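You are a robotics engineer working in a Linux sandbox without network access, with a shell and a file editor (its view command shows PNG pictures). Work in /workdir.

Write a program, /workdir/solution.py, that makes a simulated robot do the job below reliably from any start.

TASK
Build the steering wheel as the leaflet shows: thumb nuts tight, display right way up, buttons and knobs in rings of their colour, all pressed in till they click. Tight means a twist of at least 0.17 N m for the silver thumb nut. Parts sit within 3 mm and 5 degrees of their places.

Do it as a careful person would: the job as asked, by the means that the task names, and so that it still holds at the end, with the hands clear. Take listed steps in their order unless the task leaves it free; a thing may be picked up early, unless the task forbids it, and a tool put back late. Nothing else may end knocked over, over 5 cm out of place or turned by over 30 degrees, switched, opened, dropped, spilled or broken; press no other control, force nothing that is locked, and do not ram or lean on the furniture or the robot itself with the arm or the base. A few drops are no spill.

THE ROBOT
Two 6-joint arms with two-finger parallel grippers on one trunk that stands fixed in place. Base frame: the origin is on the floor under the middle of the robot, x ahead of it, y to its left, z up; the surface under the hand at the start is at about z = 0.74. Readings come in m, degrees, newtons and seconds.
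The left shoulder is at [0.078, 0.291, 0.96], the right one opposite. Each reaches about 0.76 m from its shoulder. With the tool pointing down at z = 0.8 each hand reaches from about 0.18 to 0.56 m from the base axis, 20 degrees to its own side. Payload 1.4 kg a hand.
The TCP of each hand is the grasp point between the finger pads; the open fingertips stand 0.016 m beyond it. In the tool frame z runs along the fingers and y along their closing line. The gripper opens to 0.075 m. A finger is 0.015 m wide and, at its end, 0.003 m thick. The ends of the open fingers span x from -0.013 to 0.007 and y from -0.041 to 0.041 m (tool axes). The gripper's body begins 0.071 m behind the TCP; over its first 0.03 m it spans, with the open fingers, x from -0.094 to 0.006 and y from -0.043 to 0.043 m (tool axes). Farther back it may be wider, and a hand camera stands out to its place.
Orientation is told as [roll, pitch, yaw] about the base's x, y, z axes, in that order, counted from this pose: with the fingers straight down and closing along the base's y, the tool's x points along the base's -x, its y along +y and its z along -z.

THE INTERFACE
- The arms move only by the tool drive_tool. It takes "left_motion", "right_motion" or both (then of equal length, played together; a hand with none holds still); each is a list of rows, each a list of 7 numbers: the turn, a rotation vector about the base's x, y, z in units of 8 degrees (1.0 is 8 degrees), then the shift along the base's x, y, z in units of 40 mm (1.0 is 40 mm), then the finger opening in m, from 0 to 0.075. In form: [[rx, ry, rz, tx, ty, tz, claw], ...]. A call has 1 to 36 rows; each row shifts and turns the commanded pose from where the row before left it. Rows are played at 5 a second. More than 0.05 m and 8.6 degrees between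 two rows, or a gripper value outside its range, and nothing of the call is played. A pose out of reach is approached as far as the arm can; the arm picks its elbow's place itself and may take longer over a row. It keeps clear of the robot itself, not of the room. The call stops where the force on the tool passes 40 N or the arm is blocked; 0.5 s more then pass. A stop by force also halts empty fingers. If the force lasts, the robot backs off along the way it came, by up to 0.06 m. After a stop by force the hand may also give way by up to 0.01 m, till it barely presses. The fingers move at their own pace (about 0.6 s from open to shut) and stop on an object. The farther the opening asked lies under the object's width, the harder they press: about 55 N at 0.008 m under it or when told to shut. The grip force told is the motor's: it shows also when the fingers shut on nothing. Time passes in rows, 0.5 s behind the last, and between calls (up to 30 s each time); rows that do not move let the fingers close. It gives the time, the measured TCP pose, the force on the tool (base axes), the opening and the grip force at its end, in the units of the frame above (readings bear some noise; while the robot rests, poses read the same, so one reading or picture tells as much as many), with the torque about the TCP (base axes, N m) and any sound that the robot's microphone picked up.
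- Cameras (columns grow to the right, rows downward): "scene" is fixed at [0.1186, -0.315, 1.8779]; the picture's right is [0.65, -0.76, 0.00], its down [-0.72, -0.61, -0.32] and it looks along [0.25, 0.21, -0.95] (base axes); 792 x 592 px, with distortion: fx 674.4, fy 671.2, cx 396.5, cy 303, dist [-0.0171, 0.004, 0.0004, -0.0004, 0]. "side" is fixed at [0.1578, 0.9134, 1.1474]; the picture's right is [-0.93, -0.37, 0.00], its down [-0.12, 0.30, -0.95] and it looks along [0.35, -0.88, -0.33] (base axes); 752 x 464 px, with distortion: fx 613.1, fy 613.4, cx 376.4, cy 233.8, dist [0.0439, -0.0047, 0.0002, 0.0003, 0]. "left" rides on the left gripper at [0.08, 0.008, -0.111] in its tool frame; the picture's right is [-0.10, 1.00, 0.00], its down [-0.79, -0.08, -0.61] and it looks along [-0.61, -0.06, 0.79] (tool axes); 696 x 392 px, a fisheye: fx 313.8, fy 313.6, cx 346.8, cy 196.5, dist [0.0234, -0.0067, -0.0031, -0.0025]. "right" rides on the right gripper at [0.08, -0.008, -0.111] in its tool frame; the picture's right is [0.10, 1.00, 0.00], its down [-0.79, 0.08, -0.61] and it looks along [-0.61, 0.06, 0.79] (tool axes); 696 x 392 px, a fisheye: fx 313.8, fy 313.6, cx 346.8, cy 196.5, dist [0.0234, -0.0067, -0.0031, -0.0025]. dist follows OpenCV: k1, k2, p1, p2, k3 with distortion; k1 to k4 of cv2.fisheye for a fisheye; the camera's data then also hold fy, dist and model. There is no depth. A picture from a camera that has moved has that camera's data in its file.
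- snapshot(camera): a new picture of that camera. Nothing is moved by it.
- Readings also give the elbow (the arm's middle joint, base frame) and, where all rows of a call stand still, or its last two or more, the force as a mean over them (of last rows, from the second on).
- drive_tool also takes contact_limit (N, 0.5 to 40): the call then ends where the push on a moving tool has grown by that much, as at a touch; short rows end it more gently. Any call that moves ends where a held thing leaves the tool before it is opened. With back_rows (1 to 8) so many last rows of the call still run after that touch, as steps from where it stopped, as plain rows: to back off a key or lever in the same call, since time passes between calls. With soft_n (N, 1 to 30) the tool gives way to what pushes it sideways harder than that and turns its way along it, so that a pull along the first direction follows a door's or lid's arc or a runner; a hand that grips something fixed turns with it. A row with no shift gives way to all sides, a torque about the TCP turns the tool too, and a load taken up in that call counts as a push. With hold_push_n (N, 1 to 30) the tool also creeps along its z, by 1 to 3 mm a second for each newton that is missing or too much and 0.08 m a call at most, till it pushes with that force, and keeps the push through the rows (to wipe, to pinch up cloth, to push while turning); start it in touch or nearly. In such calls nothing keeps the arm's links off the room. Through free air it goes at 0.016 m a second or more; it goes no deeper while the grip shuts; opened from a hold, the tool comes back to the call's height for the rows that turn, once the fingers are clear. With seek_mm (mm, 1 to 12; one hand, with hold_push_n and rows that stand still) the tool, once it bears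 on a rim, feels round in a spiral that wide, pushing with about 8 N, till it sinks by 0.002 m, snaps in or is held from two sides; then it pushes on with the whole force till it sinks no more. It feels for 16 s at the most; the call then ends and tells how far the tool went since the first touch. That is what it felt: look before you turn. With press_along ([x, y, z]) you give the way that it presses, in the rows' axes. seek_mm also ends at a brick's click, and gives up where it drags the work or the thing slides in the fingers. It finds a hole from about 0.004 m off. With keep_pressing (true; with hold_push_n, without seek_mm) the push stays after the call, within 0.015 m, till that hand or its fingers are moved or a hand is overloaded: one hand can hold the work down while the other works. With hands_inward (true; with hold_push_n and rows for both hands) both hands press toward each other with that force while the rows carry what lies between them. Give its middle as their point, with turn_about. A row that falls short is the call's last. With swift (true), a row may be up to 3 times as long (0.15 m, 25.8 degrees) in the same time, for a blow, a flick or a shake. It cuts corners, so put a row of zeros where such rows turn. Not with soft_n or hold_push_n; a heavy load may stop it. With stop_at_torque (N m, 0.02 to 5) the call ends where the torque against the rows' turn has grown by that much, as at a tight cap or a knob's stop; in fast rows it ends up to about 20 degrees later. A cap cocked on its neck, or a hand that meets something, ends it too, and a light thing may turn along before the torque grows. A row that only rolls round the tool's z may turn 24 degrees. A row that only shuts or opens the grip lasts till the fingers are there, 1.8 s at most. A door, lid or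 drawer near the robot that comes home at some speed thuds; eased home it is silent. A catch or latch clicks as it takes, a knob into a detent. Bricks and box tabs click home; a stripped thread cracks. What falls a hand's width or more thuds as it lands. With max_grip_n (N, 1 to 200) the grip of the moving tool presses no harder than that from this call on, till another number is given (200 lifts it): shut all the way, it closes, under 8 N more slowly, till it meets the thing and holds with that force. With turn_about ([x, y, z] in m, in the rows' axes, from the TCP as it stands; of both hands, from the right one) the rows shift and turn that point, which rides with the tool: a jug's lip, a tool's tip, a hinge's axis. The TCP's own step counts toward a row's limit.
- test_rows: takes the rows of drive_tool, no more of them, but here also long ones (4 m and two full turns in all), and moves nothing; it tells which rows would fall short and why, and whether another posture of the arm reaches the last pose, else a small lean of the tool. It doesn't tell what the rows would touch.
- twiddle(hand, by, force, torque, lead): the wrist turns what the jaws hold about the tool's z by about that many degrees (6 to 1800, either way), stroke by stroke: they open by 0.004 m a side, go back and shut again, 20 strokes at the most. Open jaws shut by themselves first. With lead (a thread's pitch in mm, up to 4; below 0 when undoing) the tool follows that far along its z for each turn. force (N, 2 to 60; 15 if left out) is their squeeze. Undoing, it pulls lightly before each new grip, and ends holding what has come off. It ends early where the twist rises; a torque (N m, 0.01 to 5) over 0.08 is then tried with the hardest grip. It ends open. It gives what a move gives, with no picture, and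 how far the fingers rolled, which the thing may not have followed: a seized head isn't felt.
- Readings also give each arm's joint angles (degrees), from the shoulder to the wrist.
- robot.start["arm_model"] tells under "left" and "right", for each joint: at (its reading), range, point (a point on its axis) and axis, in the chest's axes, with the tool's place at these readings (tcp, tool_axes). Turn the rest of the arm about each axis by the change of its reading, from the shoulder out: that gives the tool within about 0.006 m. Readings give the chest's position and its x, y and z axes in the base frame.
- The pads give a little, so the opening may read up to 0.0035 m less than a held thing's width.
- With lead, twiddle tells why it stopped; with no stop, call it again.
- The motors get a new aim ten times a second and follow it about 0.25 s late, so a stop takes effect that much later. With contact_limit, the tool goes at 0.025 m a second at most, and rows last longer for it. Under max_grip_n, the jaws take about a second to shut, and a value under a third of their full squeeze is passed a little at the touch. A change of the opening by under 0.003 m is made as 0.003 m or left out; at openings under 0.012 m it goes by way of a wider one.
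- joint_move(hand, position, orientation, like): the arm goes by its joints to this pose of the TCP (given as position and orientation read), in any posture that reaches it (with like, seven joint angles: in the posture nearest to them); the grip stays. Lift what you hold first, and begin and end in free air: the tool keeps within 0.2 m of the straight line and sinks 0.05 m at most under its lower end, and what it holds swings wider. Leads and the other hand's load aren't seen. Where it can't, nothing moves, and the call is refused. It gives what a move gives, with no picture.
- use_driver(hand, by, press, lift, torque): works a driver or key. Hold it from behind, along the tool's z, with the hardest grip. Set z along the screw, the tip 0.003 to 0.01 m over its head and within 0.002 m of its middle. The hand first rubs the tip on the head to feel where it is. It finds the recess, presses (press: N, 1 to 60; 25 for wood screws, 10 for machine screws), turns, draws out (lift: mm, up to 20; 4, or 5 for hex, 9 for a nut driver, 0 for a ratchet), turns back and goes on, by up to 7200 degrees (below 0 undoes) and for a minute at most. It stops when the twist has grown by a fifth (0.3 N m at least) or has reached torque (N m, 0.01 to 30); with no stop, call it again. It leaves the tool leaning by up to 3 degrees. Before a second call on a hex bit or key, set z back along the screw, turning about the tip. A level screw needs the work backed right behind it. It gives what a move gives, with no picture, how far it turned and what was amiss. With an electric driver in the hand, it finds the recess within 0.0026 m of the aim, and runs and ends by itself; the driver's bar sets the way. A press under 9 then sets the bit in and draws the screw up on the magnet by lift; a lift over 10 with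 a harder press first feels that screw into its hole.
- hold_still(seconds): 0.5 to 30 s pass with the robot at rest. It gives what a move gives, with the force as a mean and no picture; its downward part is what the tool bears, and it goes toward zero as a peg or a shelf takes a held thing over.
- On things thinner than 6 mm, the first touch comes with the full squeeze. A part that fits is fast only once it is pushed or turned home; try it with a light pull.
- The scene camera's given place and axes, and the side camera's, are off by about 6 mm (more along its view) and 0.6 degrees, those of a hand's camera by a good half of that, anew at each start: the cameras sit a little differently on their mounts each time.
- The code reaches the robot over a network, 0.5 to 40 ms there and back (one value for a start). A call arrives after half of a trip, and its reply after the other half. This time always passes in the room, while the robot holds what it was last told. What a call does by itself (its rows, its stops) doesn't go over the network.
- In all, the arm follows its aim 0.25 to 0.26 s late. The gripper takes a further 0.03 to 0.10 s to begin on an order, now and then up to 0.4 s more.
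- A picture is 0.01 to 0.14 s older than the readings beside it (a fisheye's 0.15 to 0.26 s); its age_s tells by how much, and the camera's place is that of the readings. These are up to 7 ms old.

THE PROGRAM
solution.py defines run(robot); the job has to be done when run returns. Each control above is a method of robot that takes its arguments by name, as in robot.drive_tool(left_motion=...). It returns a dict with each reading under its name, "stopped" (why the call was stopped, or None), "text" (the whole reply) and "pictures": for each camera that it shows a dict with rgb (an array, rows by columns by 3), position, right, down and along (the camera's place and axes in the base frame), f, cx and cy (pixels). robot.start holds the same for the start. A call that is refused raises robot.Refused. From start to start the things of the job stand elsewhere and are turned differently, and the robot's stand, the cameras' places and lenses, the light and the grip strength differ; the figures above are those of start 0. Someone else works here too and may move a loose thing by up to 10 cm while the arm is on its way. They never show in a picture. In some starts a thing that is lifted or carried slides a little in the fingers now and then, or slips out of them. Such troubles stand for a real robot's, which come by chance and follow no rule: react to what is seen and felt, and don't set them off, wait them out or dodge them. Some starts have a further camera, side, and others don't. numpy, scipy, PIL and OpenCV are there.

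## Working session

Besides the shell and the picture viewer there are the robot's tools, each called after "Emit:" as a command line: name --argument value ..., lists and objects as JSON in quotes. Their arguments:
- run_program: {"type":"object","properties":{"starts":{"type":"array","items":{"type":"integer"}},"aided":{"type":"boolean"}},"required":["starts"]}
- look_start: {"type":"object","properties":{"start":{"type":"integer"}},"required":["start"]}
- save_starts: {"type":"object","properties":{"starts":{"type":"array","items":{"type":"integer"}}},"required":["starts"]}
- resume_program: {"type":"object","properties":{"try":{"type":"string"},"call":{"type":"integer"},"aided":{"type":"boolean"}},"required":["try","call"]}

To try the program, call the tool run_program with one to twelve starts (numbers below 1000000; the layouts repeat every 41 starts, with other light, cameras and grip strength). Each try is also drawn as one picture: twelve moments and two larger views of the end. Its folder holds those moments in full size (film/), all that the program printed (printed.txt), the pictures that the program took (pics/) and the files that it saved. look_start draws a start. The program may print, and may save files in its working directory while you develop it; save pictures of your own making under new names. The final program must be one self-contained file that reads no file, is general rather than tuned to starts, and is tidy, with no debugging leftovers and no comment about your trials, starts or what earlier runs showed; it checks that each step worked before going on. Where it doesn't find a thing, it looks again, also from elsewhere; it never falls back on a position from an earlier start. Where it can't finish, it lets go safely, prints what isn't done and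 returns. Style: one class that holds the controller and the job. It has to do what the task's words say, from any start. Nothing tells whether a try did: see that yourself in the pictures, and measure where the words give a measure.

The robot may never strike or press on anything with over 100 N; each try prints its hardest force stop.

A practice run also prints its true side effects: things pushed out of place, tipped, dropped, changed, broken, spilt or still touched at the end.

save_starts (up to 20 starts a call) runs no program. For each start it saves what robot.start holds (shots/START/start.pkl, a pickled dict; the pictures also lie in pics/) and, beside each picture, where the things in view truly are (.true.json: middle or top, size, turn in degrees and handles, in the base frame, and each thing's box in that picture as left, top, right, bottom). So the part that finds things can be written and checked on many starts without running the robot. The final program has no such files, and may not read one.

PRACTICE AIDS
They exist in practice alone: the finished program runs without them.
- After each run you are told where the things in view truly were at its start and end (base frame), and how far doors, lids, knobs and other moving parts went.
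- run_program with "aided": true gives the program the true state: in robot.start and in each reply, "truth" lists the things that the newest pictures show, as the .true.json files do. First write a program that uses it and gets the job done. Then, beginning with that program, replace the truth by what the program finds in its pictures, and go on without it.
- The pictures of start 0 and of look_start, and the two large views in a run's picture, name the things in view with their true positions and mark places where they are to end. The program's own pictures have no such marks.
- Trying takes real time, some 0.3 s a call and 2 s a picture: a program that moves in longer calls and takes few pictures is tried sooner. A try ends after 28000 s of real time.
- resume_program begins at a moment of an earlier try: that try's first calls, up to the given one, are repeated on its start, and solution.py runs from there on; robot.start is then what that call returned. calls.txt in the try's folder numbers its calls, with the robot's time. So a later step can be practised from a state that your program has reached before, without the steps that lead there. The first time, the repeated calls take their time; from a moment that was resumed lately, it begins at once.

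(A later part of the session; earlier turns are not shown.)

```bash
cd /workdir && cat src/p5_parts.py
```

```text
# ---------------------------------------------------------------- the things of the job
# The jig's frame has its origin on the table under the hub, x to the right and y away from the robot.
# A part's frame has its origin on the face that comes to rest, with z up.

TABLE = 0.74
STUDS = ((27, 10), (-27, 10), (0, -26))
STUD_TIP = 82
DARK = np.array([-0.7, -0.7, -0.7])
SILVER = ((0.8, 0.8, 1.2), (-7, 0, 7))
WOOD = (5, 0, -5)
RINGS = {"white": (-62, 36), "blue": (62, 36), "yellow": (-65, 72), "orange": (65, 72), "red": (-98, 62),
         "green": (98, 62), "purple": (-54, -36), "gold": (54, -36)}
KNOBS = ("purple", "gold")
BUTTONS = tuple(colour for colour in RINGS if colour not in KNOBS)
CLICKING = ("button", "knob", "display", "grip")
RING_CONTRAST = {"red": (2, 0, 0), "yellow": (0.9, 0.9, 0), "white": (0.5, 0.5, 0.5), "green": (0, 2, 0),
                 "orange": (1.4, 0, 0), "blue": (0, 0, 2), "purple": (1, 0, 1.5), "gold": (0.9, 0.9, 0)}
CAP_CONTRAST = {"red": (2, -2, 0), "yellow": (0.7, 0.7, -1.4), "white": SILVER, "green": (-2, 2, 0),
                "orange": (1.3, 0, -1.3), "blue": (-1, 0, 1), "purple": (0, -1.5, 1.5), "gold": (0.7, 0.7, -1.4)}
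ANY_TURN = tuple(range(0, 360, 15))


def holes(centres, radius, z, contrast=(-1, -1, -1)):
    return [mark(circle(x, y, radius), z, contrast, 0.005) for x, y in centres]


def box_outline(half_x, half_y, radius):
    return rounded(rectangle(radius - half_x, half_x - radius, radius - half_y, half_y - radius), radius)


def turned_body(profile, contrast):
    """A convex body of revolution from pairs of radius and height."""
    return solid(np.concatenate([at_height(circle(0, 0, radius), z) for radius, z in profile]), contrast, 0.005)


def lying(height, axis="y", tilt=0.0, odds=1.0):
    """A way to rest on a level top, and how readily it is believed."""
    return shift(z=height * MM) @ spin(axis, tilt), odds


def pinches(outline, yaws, most_slant):
    """Where two fingers can pinch a convex outline: middle, yaw, width, and the friction angle that it takes."""
    points, tangents = along_loop(at_height(outline, 0), 0.5)
    found = []
    for yaw in yaws:
        frame = spin("z", yaw)[:2, :2]
        flat, normals = points[:, :2] @ frame, np.cross(tangents, UP)[:, :2] @ frame
        middle = (flat[:, 0].min() + flat[:, 0].max()) / 2
        for along in middle + np.arange(-42, 43, 2.0):
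            covered = np.flatnonzero(abs(flat[:, 0] - along) < 5)
            if not flat[:, 0].min() + 7 < along < flat[:, 0].max() - 7:
                continue
            nearness = 0.03 * abs(flat[covered, 0] - along)
            first, second = covered[np.argmax(flat[covered, 1] - nearness)], covered[np.argmin(flat[covered, 1] + nearness)]
            line = unit(flat[first] - flat[second])
            slant = math.degrees(math.acos(np.clip(min(line @ normals[first], -line @ normals[second]), -1, 1)))
            width = flat[first, 1] - flat[second, 1]
            if slant <= most_slant and width < 65:
                found.append((frame @ (along, (flat[first, 1] + flat[second, 1]) / 2), yaw, width, slant))
    return found


def holds(places, lows, pitches=np.arange(-28, 57, 4)):
    """Tool poses for these pinches at all pitches, with the fingers' lowest point at each of the heights; the first is the best."""
    index, low, pitch = combinations(range(len(places)), lows, pitches)
    x, y, yaw, width, slant = np.array([(*middle, *more) for middle, *more in places])[index.astype(int)].T
    leans = tool_pose((0, 0, 0), yaw, pitch) @ pose(-PAD)
    return {"poses": shift(x * MM, y * MM, low * MM - lowest(leans, FINGER_TIPS)) @ leans, "widths": width * MM,
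            "fault": slant / 50 + np.hypot(x, y) / 400 + (pitch - 8) ** 2 / 4000 + (low != lows[0]), "lying": np.zeros(len(x), bool)}


def some(ways, chosen):
    return {key: column[chosen] for key, column in ways.items()}


def overhang(ways):
    """How far the fingertips of these holds reach under the part's lower face."""
    return np.maximum(abs(ways["poses"][:, 2, 1]) * ways["widths"] / 2 - lowest(ways["poses"], FINGER_TIPS), 0.0)


def one_way(T, width):
    return {"poses": T[None], "widths": np.array([width])}


def outline_holds(outline, low, yaws):
    """For each yaw, the pinches that take the least friction, near the middle and towards both ends."""
    best = {}
    for place in pinches(outline, yaws, 36):
        key = place[1], round(place[0][0] / 24)
        cost = place[3] + 0.1 * abs(place[0][0] - 24 * key[1])
        if key not in best or cost < best[key][0]:
            best[key] = cost, place
    return holds([place for _, place in best.values()], [low])


def round_holds(radius, height, low):
    """Ways to hold a round part that stands, and one that lies with its x downward; the steepest of these can seat it."""
    yaw, pitch = np.array([(0, pitch) for pitch in range(54, 111, 4)] + [(180, -pitch) for pitch in range(46, 103, 4)]).T
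    leans, steep = tool_pose((0, 0, 0), yaw, pitch), (0 < pitch) & (pitch < 78)
    tips, z = carry(leans, FINGER_TIPS), height / 2 * MM - carry(leans, [PAD])[:, 0, 2]
    z = np.where(steep, np.maximum(z, 1.2 * MM - tips[..., 2].min(1)), z)
    on_its_side = {"poses": shift((radius - 1.8) * MM - tips[..., 0].max(1), 0, z) @ leans, "widths": np.full(len(z), 2 * radius * MM),
                   "fault": 0.3 + steep * (pitch - 64) ** 2 / 4000, "lying": np.ones(len(z), bool)}
    return joined(holds([((0, 0), yaw, 2 * radius, 0) for yaw in ANY_TURN], [low]), on_its_side)


def long_holds(width):
    return holds([((x, 0), yaw, width, abs(x)) for x in (0, -12, 12) for yaw in (0, 180)], [2.5])


def leaning_holds(width, height, overlap=4.5):
    """Pinches from the foot of a block's near side to its far upper edge, for a hand that leans to reach far."""
    roll, yaw, pitch, skew = combinations(range(4, 23, 2), (0, 180), range(24, 57, 4), (0, 4, 8))
    cos, sin = np.cos(np.radians(roll)), np.sin(np.radians(roll))
    foot = np.minimum((height * cos - width * sin - overlap) / cos, 2.5)
    near, far = np.maximum(foot, 0) * sin - width / 2 * cos, width / 2 * cos + height * sin
    poses = spin("x", roll) @ shift(0, (near + far) / 2 * MM, (width / 2 * sin + foot * cos) * MM) @ touching(tool_pose((0, 0, 0), yaw, pitch))
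    return {"poses": spin("z", skew * np.sign(poses[:, 0, 2])) @ poses, "widths": (far - near + skew / 8) * MM,
            "fault": 0.2 + (roll / 25) ** 2 + (pitch - 8) ** 2 / 8000 + skew / 100, "lying": np.zeros(len(roll), bool)}


def joined(*tables):
    return {key: np.concatenate([ways[key] for ways in tables]) for key in tables[0]}


def skin_of(item):
    """Points all over a small part; a long one is taken without its pins."""
    if is_round(item):
        corners = corners_of(item["shape"])
        return np.linspace(corners, corners * (1, 1, 0) + item["core"], 4).reshape(-1, 3)
    corners = item["shape"][0]["points"]
    section = corners[ConvexHull(corners[:, 1:]).vertices] * (0, 1, 1)
    section = np.concatenate([section, along_loop(section, 3 * MM)[0]])
    return np.linspace(*(section + (sign * (corners[:, 0].max() - 3 * MM), 0, 0) for sign in (1, -1)), 45).reshape(-1, 3)


def rough_holds(item, T, floor):
    """Pinches on a part at T from any side and at a slant, as deep as the floor lets them go."""
    long, skin = not is_round(item), skin_of(item)
    yaw, pitch, roll, outward = combinations(range(0, 360, 6 if long else 12), (-32, -16, 0, 16, 30, 38, 44, 49), range(-40, 41, 4), range(1 + long))
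    poses = inverse(T) @ tool_pose(carry(T, item["core"]), yaw, pitch, roll) @ pose(-PAD)
    along, _, up = np.degrees(np.arcsin(np.minimum(abs(poses[:, :3, 1]), 1.0))).T
    poses[:, 0, 3] -= outward * np.sign(poses[:, 0, 2]) * np.maximum(skin[:, 0].max() - (10 + 0.5 * along) * MM, 0.0)
    slant = (along / 45) ** 2 + (up / item["slant"]) ** 2 if long else np.minimum(up, 90 - up) / 90
    fault = slant + (pitch - 8) ** 2 / 4000 + roll ** 2 / 1500 + 0.2 * outward
    fit = np.maximum(*(joint_room(arm_angles(hand, T @ poses @ shift(z=-0.02))) for hand in HANDS)) > -4
    if long:
        fit &= (along < (31 if floor > TABLE else 54)) & (up < item["slant"])
    best = np.flatnonzero(fit)[np.argsort(fault[fit])[:3000]]
    poses, fault, leans = poses[best], fault[best], T @ poses[best]
    x, y, z = np.moveaxis(carry(inverse(poses), skin).astype(np.float32), -1, 0)
    lifts = unit(leans[:, 2, :3] * (1, 0, 1))
    across = (unit(poses[:, :3, 1] * (not long, 1, 1)) @ skin.T).astype(np.float32)

    def reaches(values, rise):
        """The extremes of these values among the points that the fingers cover when they have risen by so much."""
        u, w = x - (rise * lifts[:, 0])[:, None], 17 * MM - z + (rise * lifts[:, 2])[:, None]
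        covered = (w > 0) & (u < 7.5 * MM) & (u > -7 * MM - 0.62 * w)
        return np.array([np.where(covered, sign * values, -1.0).max(1) for sign in (1, -1)])

    rise = 0.0
    for _ in range(2):
        sides = reaches(y, rise - 1 * MM)
        widths, middles = sides.sum(0), (sides[0] - sides[1]) / 2
        tips = lowest(leans @ shift(y=middles), FINGER_TIPS) - abs(leans[:, 2, 1]) * opening_for(leans, widths) / 2
        rise = np.maximum(floor - 0.5 * MM - tips, 0.0) / np.linalg.norm(leans[:, 2, :3:2], axis=1)
    missed = [(np.array([across.max(1), -across.min(1)]) - reaches(across, rise + margin * MM)).max(0) / MM for margin in (3.5, 6.5)]
    ways = {"poses": poses @ pose(rise[:, None] * lifts) @ shift(y=middles), "widths": widths, "fault": fault + 0.15 * np.minimum(missed[1], 4)}
    return some(ways, (widths < WIDE_OPEN - 0.007) & (missed[0] < 1.5))


def thing(name, shape, paint, around, rests, turns=(0,), **more):
    """A thing's edges, its colours, points just off it, its ways to rest and the turns that leave it the same."""
    return {"name": name, "shape": shape, "paint": paint, "halo": around, "turns": turns,
            "rests": [T for T, _ in rests], "odds": [odds for _, odds in rests], "proud": 0.0, "lay": [0], **more}


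def jig():
    base, hub, label = rectangle(-139.8, 139.8, -85.1, 39.5), circle(0, 0, 37, 48), rectangle(-30.3, 30.3, -82.9, -69.4)
    shape = [wall(base, 0, 7, (-2.2, 0, 1.2)), mark(label, 7, (1.6, 0.4, -0.6)), mark(hub, 40, SILVER),
             prism(base, 0, 6.8), prism(circle(0, 0, 36.5), 34, 39.8), prism(circle(0, 0, 27), 7, 34)]
    shape += [prism(circle(x, -52.4, 6), 7, 58, ((1.5, 1, 0), (-5, 0, 6))) for x in (-105.4, 105.4)]
    shape += [prism(circle(x, y, 3, 8), 40, STUD_TIP) for x, y in STUDS]
    shape += [prism(circle(x, y, 6.5, 8), 7, 10) for x in (-128, 128) for y in (-74, 28)]
    paint = [patch(base, 7, "grey", 1, 4, [circle(0, 0, 50), label]), patch(hub, 40, "white", 0.6)]
    spikes = np.array([(x, y, STUD_TIP) for x, y in STUDS] + [(x, -52.4, 58) for x in (-105.4, 105.4)]) * MM
    return thing("jig", shape, paint, halo(base, 3, (6, 12, 20)), [lying(0)], top=(base, 7, "grey"), spikes=spikes)


def board(name, half_x, half_y, height, radius, centres, sockets, covered=()):
    """A wooden board with holes that parts stand in."""
    outline = rectangle(-half_x, half_x, -half_y, half_y)
    shape = [prism(outline, 0, height, WOOD, 0.02)] + holes(centres, radius, height)
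    return thing(name, shape, [patch(outline, height, "wood", 1, 3, covered)], halo(outline, height / 2, (7, 13, 22)),
                 [lying(0)], top=(outline, height, "wood"),
                 sockets=[(kind, shift(x * MM, y * MM, height * MM) @ spin("z", yaw)) for kind, x, y, yaw in sockets])


def rack():
    centres = [(x, 0) for x in range(-120, 121, 48)]
    return board("rack", 140, 20, 18, 6.3, centres, [("button", x, y, 0) for x, y in centres])


def tray():
    centres = [(-95, 20), (-95, -20), (-37, 20), (-37, -20), (35, 32), (85, 32), (30, -32), (90, -32)]
    sockets = [("grip", -95, 0, 90), ("grip", -37, 0, 90), ("display", 60, 32, 0), ("knob", 30, -32, 0), ("knob", 90, -32, 0)]
    return board("tray", 120, 60, 12, 3.8, centres, sockets, [rectangle(15, 105, 5, 60)])


def leaflet():
    sheet, rest = rectangle(-210, 210, 0, 297), lying(3, "x", 60)
    panels = [rectangle(112, 190, 18, 68), rectangle(20, 85, 28, 68), rectangle(-185, -125, 212, 232), rectangle(125, 178, 216, 238)]
    bench, _, _ = patch(rectangle(-210, 210, -30, 0), 1, "bench")
    paint = [patch(panel, 0, "dark") for panel in panels] + [patch(sheet, 0, "paper", 2, 4, panels)]
    return thing("leaflet", [prism(sheet, -4, 0, SILVER, 0.02)], paint + [(carry(inverse(rest[0]), bench), "bench", 2)],
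                 halo(panels[0], 0, 12), [rest], ground="paper")


def paddle_bar():
    outline = mirrored([(8.8, -37.7), (14.3, -35.3), (34.1, -18.6), (39.2, -15.1), (46.6, -12.8), (76, -10), (78.3, -32.8),
                        (80.9, -34.9), (95.3, -30.4), (97.8, -22.8), (97.9, 24.8), (95.4, 32.7), (81.7, 37), (78.4, 36.3),
                        (76.5, 16.5), (37.4, 22)])
    pieces = (rectangle(-98, -77, -34, 36), rectangle(77, 98, -34, 36), rectangle(-77, 77, -11, 19),
              np.array([(-38, -11), (-10, -37), (10, -37), (38, -11)]))
    shape = [wall(outline, 0, 4, (-0.9, 0, 0.9), 0.012)] + holes(STUDS, 3.45, 4, (1.2, 0, -1.2))
    lobes = [((x, y), yaw, 20, 0) for x in (-87.5, 87.5) for y in (-23, 27) for yaw in (90, -90)]
    return thing("paddle bar", shape + [prism(piece, 0.5, 3.9) for piece in pieces], [patch(outline, 4, "blue")],
                 halo(outline, 2, (4, 8)), [lying(22), lying(0, odds=0.8)], kind="plate", depth=(STUD_TIP - 40) * MM, seat=shift(z=40 * MM),
                 holds=holds(lobes, [-5, 0.7]), lay=[], blocks=rectangle(-60, 60, -40, 40))


def wheel_plate():
    outline = mirrored([(39.4, -61.8), (74.8, -62), (88.6, -63.2), (100.5, -65.7), (110.5, -67.4), (119.8, -63.4), (128, -56.7),
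                        (130.3, -44.9), (130.9, -9.3), (130.2, 28.2), (128.1, 52.1), (121.5, 66.7), (112.2, 80.4),
                        (97.2, 85.7), (78.8, 89.1), (39.4, 89.7)])
    shape, paint = [wall(outline, 0, 4, DARK), prism(outline * 0.98, 0.5, 3.9)], [patch(outline, 4, "black", 1, 4)]
    for colour, (x, y) in RINGS.items():
        outer, inner = (14.5, 10.9) if colour in KNOBS else (11.25, 7.4)
        contrast = np.array(RING_CONTRAST[colour])
        shape += [mark(circle(x, y, outer, 32), 4, contrast), mark(circle(x, y, inner, 32), 4, -contrast)]
        paint.append((at_height(circle(x, y, (outer + inner) / 2, 10), 4) * MM, colour, 0.06))
    rims = [((x, -8), yaw, 29.5, 0) for x in (-115, 115) for yaw in (90, -90)]
    return thing("wheel plate", shape, paint, halo(outline, 2, (5, 10, 18)), [lying(22), lying(0, odds=0.8)], top=(outline, 4, "black"),
                 kind="plate", depth=(STUD_TIP - 58) * MM, seat=shift(z=58 * MM), holds=holds(rims, [-5, 0.7]), lay=[], blocks=rectangle(-60, 60, -40, 40))


def triangle(name, colour, height, seat, low):
    outline = rounded(STUDS, 9.25, 24)
    if colour == "white":
        shape = [mark(outline, height, SILVER, 0.008), prism(outline, 0, height)]
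    else:
        shape = [prism(outline, 0, height, (1.2, -1.2, 0), 0.008)]
    yaws = [side + offset for side in (0, 53.1, 126.9, 180, 233.1, 306.9) for offset in (-24, -12, 0, 12, 24)]
    return thing(name, shape + holes(STUDS, 3.35, height), [patch(outline, height, colour, 1, 2, [circle(*stud, 3) for stud in STUDS])],
                 halo(outline, height * 0.7, 6), [lying(0)], top=(outline, height, colour), kind="plate",
                 depth=(STUD_TIP - seat) * MM, seat=shift(z=seat * MM), holds=outline_holds(outline, low, yaws))


def thumb_nut(number):
    outline = circle(0, 0, 11, 24)
    shape = [mark(outline, 12.5, SILVER, 0.005), prism(outline, 0, 12.5)] + holes([(0, 0)], 3.1, 12.5)
    paint = [patch(outline, 12.5, "white", 1, 1.5, [circle(0, 0, 3.5)]), patch(circle(0, 0, 1.6), 12.2, "dark", 0.4, 0)]
    return thing(f"thumb nut {number + 1}", shape, paint, halo(outline, 8, 7), [lying(0), lying(11, "y", 90, 0.75)], ANY_TURN,
                 kind="nut", depth=11 * MM, proud=6 * MM, seat=shift(*np.r_[STUDS[number], 70] * MM), holds=round_holds(11, 12.5, 2.5),
                 core=6.3 * MM * UP, lay=[0, 1])


def button(colour):
    shape = [turned_body([(9, 0), (9, 9.3), (6, 13.1)], CAP_CONTRAST[colour]),
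             turned_body([(4.7, -12.1), (5.55, -11), (5.55, 0)], (-1, -1, 0))]
    return thing(colour + " button", shape, [(ball(6, 6.5), colour, 1), (ball(3.3, -7.5), "dark", 0.5)], ball(17, 6.5),
                 [lying(9, "y", 90), lying(8.6, "y", 73), lying(12.1, odds=0.85), lying(13.1, "y", 180, 0.8)], ANY_TURN,
                 kind="button", depth=12 * MM, proud=1 * MM, seat=shift(*np.r_[RINGS[colour], 62] * MM), holds=round_holds(9, 9.3, 2),
                 core=4.7 * MM * UP, lay=[0, 1])


def knob(colour):
    shape = [turned_body([(11.1, 0), (11.1, 11.3), (8.6, 14)], CAP_CONTRAST[colour]), prism(circle(0, 0, 4, 8), -8, 0)]
    paint = [patch(circle(0, 0, 11), 7, colour)]
    return thing(colour + " knob", shape, paint, ball(20, 7), [lying(8), lying(11.1, "y", 90, 0.75), lying(8.4, "y", 49, 0.75), lying(14, "y", 180, 0.75)], ANY_TURN,
                 kind="knob", depth=8 * MM, proud=1 * MM, seat=shift(*np.r_[RINGS[colour], 62] * MM), holds=round_holds(11, 11.3, 2.5),
                 core=5.7 * MM * UP, lay=[0, 1])


def display():
    outline, screen = box_outline(41, 21.5, 3), rectangle(-35.3, 35.3, -16.3, 10.9)
    shape = [prism(outline, 0, 15.5, (-0.7, -0.7, 0), 0.025), mark(screen, 15.5, (0, 1, 0), 0.006)]
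    paint = [patch(screen, 15.5, "screen"), patch(outline, 15.5, "dark", 1, 1.2, [screen])]
    return thing("display", shape + [prism(circle(x, 0, 3, 8), -8, 0) for x in (-25, 25)], paint, halo(outline, 10, 5),
                 [lying(8), lying(7.3, "x", 23, 0.85), lying(7.3, "x", -23, 0.85)],
                 kind="display", depth=8 * MM, proud=1.5 * MM, seat=shift(0, 62 * MM, 62 * MM),
                 holds=joined(long_holds(44), leaning_holds(44, 16)), core=8 * MM * UP, slant=23)


def grip(side):
    corner = 5.7 * unit(np.array([(1, 0, 0), (0, 1, 0), (0, 0, 1), (1, 1, 1), *itertools.permutations((0.87, 0.5, 0))]))
    body = np.concatenate([(corner + (40.7, 8.3, 3.5)) * signs for signs in itertools.product((1, -1), repeat=3)]) + 9.2 * UP
    shape = [solid(body, ((-3.2, 0, 2.5), (1.2, 1.2, 1.2)), 0.008)] + [prism(circle(x, 0, 2.8, 8), -8, 0) for x in (-20, 20)]
    outline = box_outline(46, 14, 3)
    return thing(side + " grip", shape, [patch(outline, 9.2, "rubber", 1, 3)], halo(outline, 8, 7),
                 [lying(8), lying(7.6, "x", 42, 0.9), lying(14, "x", 90, 0.85), lying(18.4, "x", 180, 0.7)], (0, 180),
                 kind="grip", depth=8 * MM, proud=1.5 * MM, seat=shift(-116 * MM * side_of(side), -10 * MM, 62 * MM) @ spin("z", 90),
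                 holds=long_holds(28), core=9.2 * MM * UP, slant=70, lay=[0, 2])


def make_fixtures():
    return [jig(), rack(), tray(), leaflet()]


def make_parts():
    """The parts in the leaflet's order, each with its seat on the jig and the ways to hold it."""
    plates = [paddle_bar(), triangle("spacer", "white", 14, 44, 3), wheel_plate(), triangle("clamp plate", "red", 8, 62, 1.2)]
    return (plates + [thumb_nut(number) for number in range(3)] + [button(colour) for colour in BUTTONS]
            + [knob(colour) for colour in KNOBS] + [display()] + [grip(side) for side in HANDS])


def corners_of(shape):
    return np.concatenate([feature["points"] for feature in shape])


def middle_of(item):
    return item["paint"][0][0].mean(0)


def is_round(item):
    return item["turns"] is ANY_TURN


def lies(item, T):
    """Whether a round part is on its side."""
    return is_round(item) & (abs(T[..., 2, 2]) < 0.75)


def alike(item, A, B):
    """Whether two poses of a thing are much the same."""
    agreement = (A[:3, :3] * (B @ spin("z", item["turns"]))[:, :3, :3]).sum(2)
    return (np.linalg.norm(carry(A, middle_of(item)) - carry(B, middle_of(item))) < 0.018
            and ((agreement[:, 0] > 0.8) & (agreement[:, 2] > 0.975)).any())


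def squared(item, T, width):
    """A part's pose T in the tool's frame once the fingers have shut to this width; None if that fits none of its holds."""
    ways = item["holds"]
    misfit = abs(ways["widths"] - 1 * MM - width)
    if misfit.min() > 2 * MM:
        return None
    if is_round(item):
        T = T @ spin("z", heading(T[1, :2]) - 90)
        T = T @ spin("z", 180 * (T[2, 0] < 0))
    lines = ways["poses"][:, :3, 1] @ T[:3, :3].T
    apart = np.linalg.norm(carry(T @ ways["poses"], [PAD])[:, 0] - PAD, axis=1)
    best = np.argmin(np.arccos(np.clip(lines[:, 1], -1, 1)) + 10 * apart + 0.25 * (misfit / MM) ** 2)
    axis = np.cross(lines[best], (0, 1, 0))
    T = pose(PAD, turn(unit(axis) * math.atan2(np.linalg.norm(axis), lines[best, 1]))) @ pose(-PAD) @ T
    return shift(y=-(T @ ways["poses"][best])[1, 3]) @ T


def boxes_of(shape, T):
    """Boxes around the solids of a shape."""
    yaw, faces = heading(T[:3, 1]), [T[:3, 2]] * int(0.1 < T[2, 2] < 0.99)
    return [box_around(carry(T, feature["points"]), yaw, faces) for feature in shape if feature["kind"] == "solid"]
```

```bash
cd /workdir && cat src/p8_job.py
```

```text
    # ------------------------------------------------------------ moving

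    def told_for(self, hand, T):
        """What the arm reads when its tool truly is at T."""
        return arm_pose(hand, arm_angles(hand, T) - self.joint_error(hand))[0]

    def drive(self, hand, path, trust=0.0, **options):
        """Plays a row for each of these read poses. Trust says how far the reading at the end tells where the arm rests."""
        steps = np.array([step_between(A, B) for A, B in zip([self.aim[hand], *path], path)])
        rows = np.column_stack([np.degrees(steps[:, 3:]) / 8, steps[:, :3] / 0.04, np.full(len(path), self.opening[hand])])
        self.parked.discard(hand)
        for first in range(0, len(rows), 36):
            self.take_reading(self.robot.drive_tool(**{hand + "_motion": rows[first:first + 36].tolist()}, **options))
            if self.reading["stopped"] or any("out of reach" in key for key in self.reading):
                trust = 1.0
                break
        self.aim[hand] = nudge(path[-1], trust * step_between(path[-1], told_tool(self.reading, hand)))
        if self.held and self.held["hand"] == hand and self.reading[hand + "_grip_width"] < 0.55 * self.held["width"]:
            name = self.held["part"]["name"]
            self.let_go(self.where(name))
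            self.known.discard(name)
            raise Trouble(f"the {name} slipped out of the fingers")
        return self.reading

    def glide(self, hand, T, pace=0.12, trust=0.7, **options):
        """Goes straight to a true pose; pace is the share of a full row that each row may take."""
        step = step_between(self.aim[hand], self.told_for(hand, T))
        path = [nudge(self.aim[hand], share * step) for share in eased(row_length(step) / pace)]
        return self.drive(hand, path + path[-1:], trust, **options)

    def sink(self, hand, T, pace=0.12, force=15):
        """Glides down to a true pose, but no farther than to a touch."""
        return self.glide(hand, T, pace, contact_limit=force)

    def obstacles(self, but=()):
        boxes = list(self.blocks)
        for name in sorted(self.known - set(but)):
            if self.carrier[name] is None:
                boxes += boxes_of(self.things[name]["shape"], self.where(name))
        return boxes

    def spikes(self):
        return carry(self.where("jig"), self.things["jig"]["spikes"]) if "jig" in self.known else np.zeros((1, 3))

    def gap_to_robot(self, hand, poses, points):
        """How far these points on the tool stay off the robot, truly and as its readings have it."""
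        told = arm_pose(hand, arm_angles(hand, poses) - self.joint_error(hand))[0]
        return np.minimum(clearance(poses, points, ROBOT_BOXES, 0.03), clearance(told, points, ROBOT_BOXES, 0.03))

    def travel(self, hand, T):
        """Goes to a true pose by way of the joints, rising and swinging out as far as it takes to clear everything."""
        points = np.concatenate(gripper_points(self.opening[hand]))
        if self.held and self.held["hand"] == hand:
            part = self.held["part"]
            points = np.concatenate([points, carry(self.value[part["name"]], corners_of(part["shape"])[::3])])
        boxes, ends, error = self.obstacles(), np.array([self.tool(hand), T]), self.joint_error(hand)
        best, floor = None, ends[:, 2, 3].min()
        for height, bulge in itertools.product(np.arange(floor, max(floor + 0.01, 1.02), 0.02), (0.0, 0.06)):
            raised = arm_angles(hand, shift(z=np.maximum(height - ends[:, 2, 3], 0.0)) @ ends)
            halfway = arm_pose(hand, raised.mean(0))[0]
            halfway[:2, 3] += bulge * unit(halfway[:3, 3] - shoulder_of(hand))[:2]
            corners = np.array([arm_angles(hand, ends[0]), raised[0], arm_angles(hand, halfway), raised[1], arm_angles(hand, T)]) - error
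            corners[1:] = np.clip(corners[1:], LOWEST_ANGLES + 0.02, HIGHEST_ANGLES - 0.02)
            legs = [np.linspace(a, b, int(np.degrees(abs(b - a)).max() / 3) + 2)[1:] for a, b in zip(corners, corners[1:])]
            crossing = arm_pose(hand, np.concatenate([corners[1:2], *legs[1:3]]) + error)[0]
            gap = min(clearance(crossing, points, boxes).min(), lowest(crossing, points).min() - TABLE,
                      gap_to_spikes(crossing, self.opening[hand], self.spikes()).min(),
                      self.gap_to_robot(hand, crossing, points).min() * 3)
            if best is None or gap > best[0] + 1 * MM:
                best = gap, legs
            if gap > 0.025:
                break
        way = [self.aim[hand], *arm_pose(hand, np.concatenate(best[1]))[0]]
        steps = [step_between(A, B) for A, B in zip(way, way[1:])]
        ends = np.cumsum([row_length(step) for step in steps])
        places = np.interp(eased(ends[-1] / 0.9) * ends[-1], np.r_[0, ends], np.arange(len(way)))
        path = [nudge(way[index], (place - index) * steps[index])
                for place, index in zip(places, np.minimum(places.astype(int), len(steps) - 1))]
        if self.drive(hand, path + path[-1:], 0.4)["stopped"]:
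            raise Trouble("the arm was stopped on its way")

    def grasp(self, hand, opening):
        self.opening[hand] = min(opening, WIDE_OPEN)
        return self.drive(hand, [self.aim[hand]])[hand + "_grip_width"]

    def park(self, hand):
        if hand not in self.parked:
            self.travel(hand, tool_pose((0.17, 0.56 * side_of(hand), 0.97), 70 * side_of(hand), 8))
            self.parked.add(hand)

    def rise(self, hand, height, pace=0.4):
        self.glide(hand, shift(z=height) @ self.tool(hand), pace)

    def push(self, hand, force, rows=6, **options):
        """Presses straight down with this force."""
        return self.drive(hand, [self.aim[hand]] * rows, 1.0, hold_push_n=force, press_along=[0, 0, -1], **options)

    # ------------------------------------------------------------ planning

    def ease(self, hand, poses, openings, boxes):
        """How easily the hand takes each of these poses: 1 with room to spare, below 0 not at all."""
        error = self.joint_error(hand)
        room = np.minimum(*(joint_room(arm_angles(hand, shift(z=rise) @ poses) - error) for rise in (0.0, 0.035)))
        result = np.minimum(room / 16, 1.0)
        sizes = np.round(np.broadcast_to(openings, len(poses)) / 0.003)
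        for size in np.unique(sizes[result > 0]):
            chosen = (result > 0) & (sizes == size)
            tools, (fingers, body) = poses[chosen], gripper_points(size * 0.003)
            finger_gap = np.minimum(clearance(shift(z=3 * MM) @ tools, fingers, boxes, 0.005), lowest(tools, fingers) - TABLE + 3 * MM)
            body_gap = np.minimum.reduce([clearance(tools, body, boxes, 0.016), lowest(tools, body) - TABLE,
                                          gap_to_spikes(tools, size * 0.003, self.spikes()) - 3 * MM, self.gap_to_robot(hand, tools, body)])
            result[chosen] = np.minimum.reduce([result[chosen], finger_gap / 0.004, body_gap / 0.015])
        return result

    def costs(self, hand, places, ways, boxes, spare=SPARE, least=0.1):
        """What it costs to hold a part at each place in each of these ways, with the fingers open by spare more."""
        poses = (places[:, None] @ ways["poses"]).reshape(-1, 4, 4)
        ease = self.ease(hand, poses, opening_for(poses, np.tile(ways["widths"], len(places)), spare), boxes)
        cost = 1.5 * (1 - ease) ** 2 + 0.06 * abs(arm_angles(hand, poses)[:, 5]) + np.where(ease > least, 0.0, np.inf)
        return cost.reshape(len(places), len(ways["poses"]))

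    def taking_costs(self, hand, part, places, ways, boxes):
        """The same for a part's own holds, which are made for a part that stands level or for a round one that lies."""
        suits = np.where(ways["lying"], lies(part, places)[:, None], places[:, 2:3, 2] > 0.97)
        return np.where(suits, self.costs(hand, places, ways, boxes) + ways["fault"], np.inf)

    def seats(self, part):
        return self.seat_of(part) @ spin("z", part["turns"])

    def seating_costs(self, hand, part, ways, boxes):
        """What it costs to seat a part in each of its turns and each of these ways."""
        raised = {**ways, "poses": shift(z=overhang(ways)) @ ways["poses"]}
        engages = (ways["poses"][:, 2, 2] < -0.22) & (overhang(ways) < part["depth"] - 1.5 * MM)
        return np.where(engages, self.costs(hand, self.seats(part), raised, boxes, 0.008, 0.22), np.inf)

    def assembly(self, part):
        """Boxes around all that is built before a part's turn."""
        earlier = self.parts[:[item["name"] for item in self.parts].index(part["name"])]
        return [box for item in earlier if item["kind"] != part["kind"] or item["kind"] == "plate"
                for box in boxes_of(item["shape"], self.seat_of(item))]

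    def free_places(self, part):
        """Poses on bare bench, among the other things and in reach, in which a part may be laid down."""
        points, corners = GRID[::6, ::6].reshape(-1, 3), corners_of(part["shape"])
        size = np.linalg.norm(corners[:, :2], axis=1).max()
        boxes = self.obstacles([part["name"]]) + self.assembly(self.parts[-1]) + ROBOT_BOXES
        room = cv2.distanceTransform(self.bare.astype(np.uint8), cv2.DIST_L2, 5)[::6, ::6].ravel() * GRID_STEP
        room = np.minimum(room, clearance(pose(points), np.zeros((1, 3)), boxes, 0.2))
        reach = np.min([abs(np.linalg.norm((points - shoulder_of(hand))[:, :2], axis=1) - 0.33) for hand in HANDS], axis=0)
        merit = np.where((room > 0.022 + 0.3 * size) & (reach < 0.25), np.minimum(room - size, 0.045) - reach / 10, -np.inf)
        rests = [spin("z", yaw) @ rest for rest in (part["rests"][index] for index in part["lay"])
                 for yaw in ((0,) if is_round(part) and not lies(part, rest) else range(0, 360, 20))]
        places = []
        while len(places) < 24 * len(rests) and merit.max() > -np.inf:
            point = points[merit.argmax()]
            places += [pose(point) @ rest for rest in rests]
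            merit[np.linalg.norm(points - point, axis=1) < 0.055] = -np.inf
        places = np.array(places).reshape(-1, 4, 4)
        return places[clearance(places, np.concatenate([corners, corners / 2]), boxes) > 0.014]

    def stopovers(self, part, boxes):
        """Free places for a part, and what it costs to bring it from each to its seat, with one more stop at most."""
        places, ways, tables = self.free_places(part), part["holds"], []
        for hand in HANDS:
            seating, useful = self.seating_costs(hand, part, ways, boxes).min(0), ways["lying"].copy()
            for cost in (seating + ways["fault"], ways["fault"] + 0.3 * self.random.random(len(seating))):
                useful[np.argsort(cost)[:40]] = True
            tables.append((self.taking_costs(hand, part, places, some(ways, useful), boxes), seating[useful]))
        taking, seating = (np.concatenate(column, -1) for column in zip(*tables))
        onward = (taking + (taking + seating).min(1, keepdims=True)).min(0, initial=np.inf) + DETOUR
        return places, (taking + np.minimum(seating, onward)).min(1) + DETOUR

    def plan(self, part, aside, favourite=None):
        """The hand and the hold to take a part with, for its seat or for a place from which it is easier to; None if there is none."""
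        T, now = self.resting(part), self.obstacles([part["name"]])
        later, options = now + self.assembly(part) * aside, []

        def offer(hand, ways, costs, straight):
            costs = costs + 0.3 * (favourite == other(hand))
            for failed_hand, failed in self.failed_holds[part["name"]]:
                costs += 0.4 * (failed_hand == hand) * (np.linalg.norm((T @ ways["poses"] - failed) * (1, 1, 1, 30), axis=(1, 2)) < 0.7)
            if len(costs):
                options.append({**some(ways, costs.argmin()), "hand": hand, "cost": costs.min(), "straight": straight})

        def cheapest():
            return min(options, key=lambda option: option["cost"], default={"cost": np.inf})

        taking = {hand: self.taking_costs(hand, part, T[None], part["holds"], now)[0] for hand in HANDS}
        for hand in HANDS * (not aside):
            offer(hand, part["holds"], taking[hand] + self.seating_costs(hand, part, part["holds"], now).min(0), True)
        if cheapest()["cost"] > DETOUR + 0.4 and min(costs.min() for costs in taking.values()) < np.inf:
            places, remaining = self.stopovers(part, later)
            for hand in HANDS:
                best = np.argsort(taking[hand])[:min(60, np.isfinite(taking[hand]).sum())]
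                laying = self.costs(hand, places, some(part["holds"], best), later) + remaining[:, None]
                offer(hand, some(part["holds"], best), taking[hand][best] + laying.min(0, initial=np.inf), False)
        if cheapest()["cost"] > 2.2 and "core" in part:
            ways = rough_holds(part, T, top_under(T[:3, 3], self.tops())[0])
            for hand in HANDS:
                offer(hand, ways, self.costs(hand, T[None], ways, now)[0] + ways["fault"] + 2.0, False)
        return cheapest() if cheapest()["cost"] < np.inf else None

    def plan_load(self, aside):
        """Where to take the held part: a free place, or None for its seat."""
        hand, part = self.held["hand"], self.held["part"]
        way, boxes = self.load_way(), self.obstacles() + self.assembly(part) * aside
        straight = self.seating_costs(hand, part, way, boxes).min() if self.held["square"] and not aside else np.inf
        if straight < 1.0:
            return None
        places, remaining = self.stopovers(part, boxes)
        laying = self.costs(hand, places, way, boxes)[:, 0] + np.minimum(remaining, 9.0)
        if min(straight, laying.min(initial=np.inf)) == np.inf:
            raise Trouble(f"the {part['name']} is held askew")
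        return None if straight < laying.min(initial=np.inf) else places[laying.argmin()]

    def plan_drag(self, part):
        """The hand, its first pose and its way for dragging a part, and where that part will end as it trails behind."""
        T, boxes, corners = self.resting(part), self.obstacles([part["name"]]), corners_of(part["shape"])
        top, long = np.r_[self.centre(part)[:2], carry(T, corners)[:, 2].max()], "core" in part and not is_round(part)
        drags, options = [], []
        for angle, length, sign in itertools.product(range(0, 360, 15), (0.03, 0.05, 0.07), (1, -1)[:1 + long]):
            move = carry(spin("z", angle), (length, 0, 0))
            lead = sign * unit(T[:3, 0] * (1, 1, 0)) * 0.028 if long else unit(move) * 0.5 * max(corners[:, 0].max() - 0.012, 0.0)
            tail, path = top - lead, []
            for spot in np.linspace(top + lead, top + lead + move, 8):
                tail = spot - unit(spot - tail) * 2 * np.linalg.norm(lead)
                path.append(pose(spot) @ spin("z", long * (heading(spot - tail) - heading(lead))) @ pose(-top - lead) @ T)
            gaps = clearance(np.array(path), corners, boxes, 0.004)
            if gaps.min() >= gaps[0] and unit(lead) @ unit(move) > -0.4:
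                for hand in HANDS:
                    out = (path[-1][:3, 3] - shoulder_of(hand)) * (1, 1, 0)
                    effort = abs(np.linalg.norm(out) - 0.35) + 0.07 * long * abs(unit(out) @ path[-1][:3, 1])
                    drags.append((effort + 0.01 * self.random.random(), hand, top + lead, move, path[-1]))
        leans = touching(tool_pose((0, 0, 0), *combinations(range(0, 360, 15), range(-20, 51, 10), range(-70, 71, 10))))
        for effort, hand, spot, move, end in sorted(drags, key=lambda drag: drag[0])[:16]:
            costs = self.costs(hand, pose(np.linspace(spot, spot + move, 3)), {"poses": leans, "widths": np.zeros(len(leans))}, boxes, 0.0)
            costs = costs.max(0) + leans[:, 2, 2]
            options.append((costs.min() + 30 * effort, hand, pose(spot) @ leans[costs.argmin()], move, end))
        best = min(options, key=lambda option: option[0], default=[np.inf])
        if best[0] == np.inf:
            raise Trouble(f"no hand reaches the {part['name']}")
        return best[1:]

    def load_way(self):
        return one_way(inverse(self.value[self.held["part"]["name"]]), self.held["width"])

    def is_hemmed_in(self, part):
        """Whether what is built before a part's turn would cover it or make it hard to take."""
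        gone = [item["name"] for item in self.parts if item["kind"] != part["kind"]] + [part["name"]]
        now, built, T = self.obstacles(gone), self.assembly(part), self.resting(part)
        rough = rough_holds(part, T, top_under(T[:3, 3], self.tops())[0]) if "core" in part else some(part["holds"], [])

        def easiest(boxes):
            return min(np.r_[self.taking_costs(hand, part, T[None], part["holds"], boxes)[0],
                             self.costs(hand, T[None], rough, boxes)[0] + rough["fault"] + DETOUR].min() for hand in HANDS)

        return clearance(T[None], corners_of(part["shape"]), built)[0] < 0.002 or easiest(now + built) >= max(easiest(now) + 0.3, 1.0)
```

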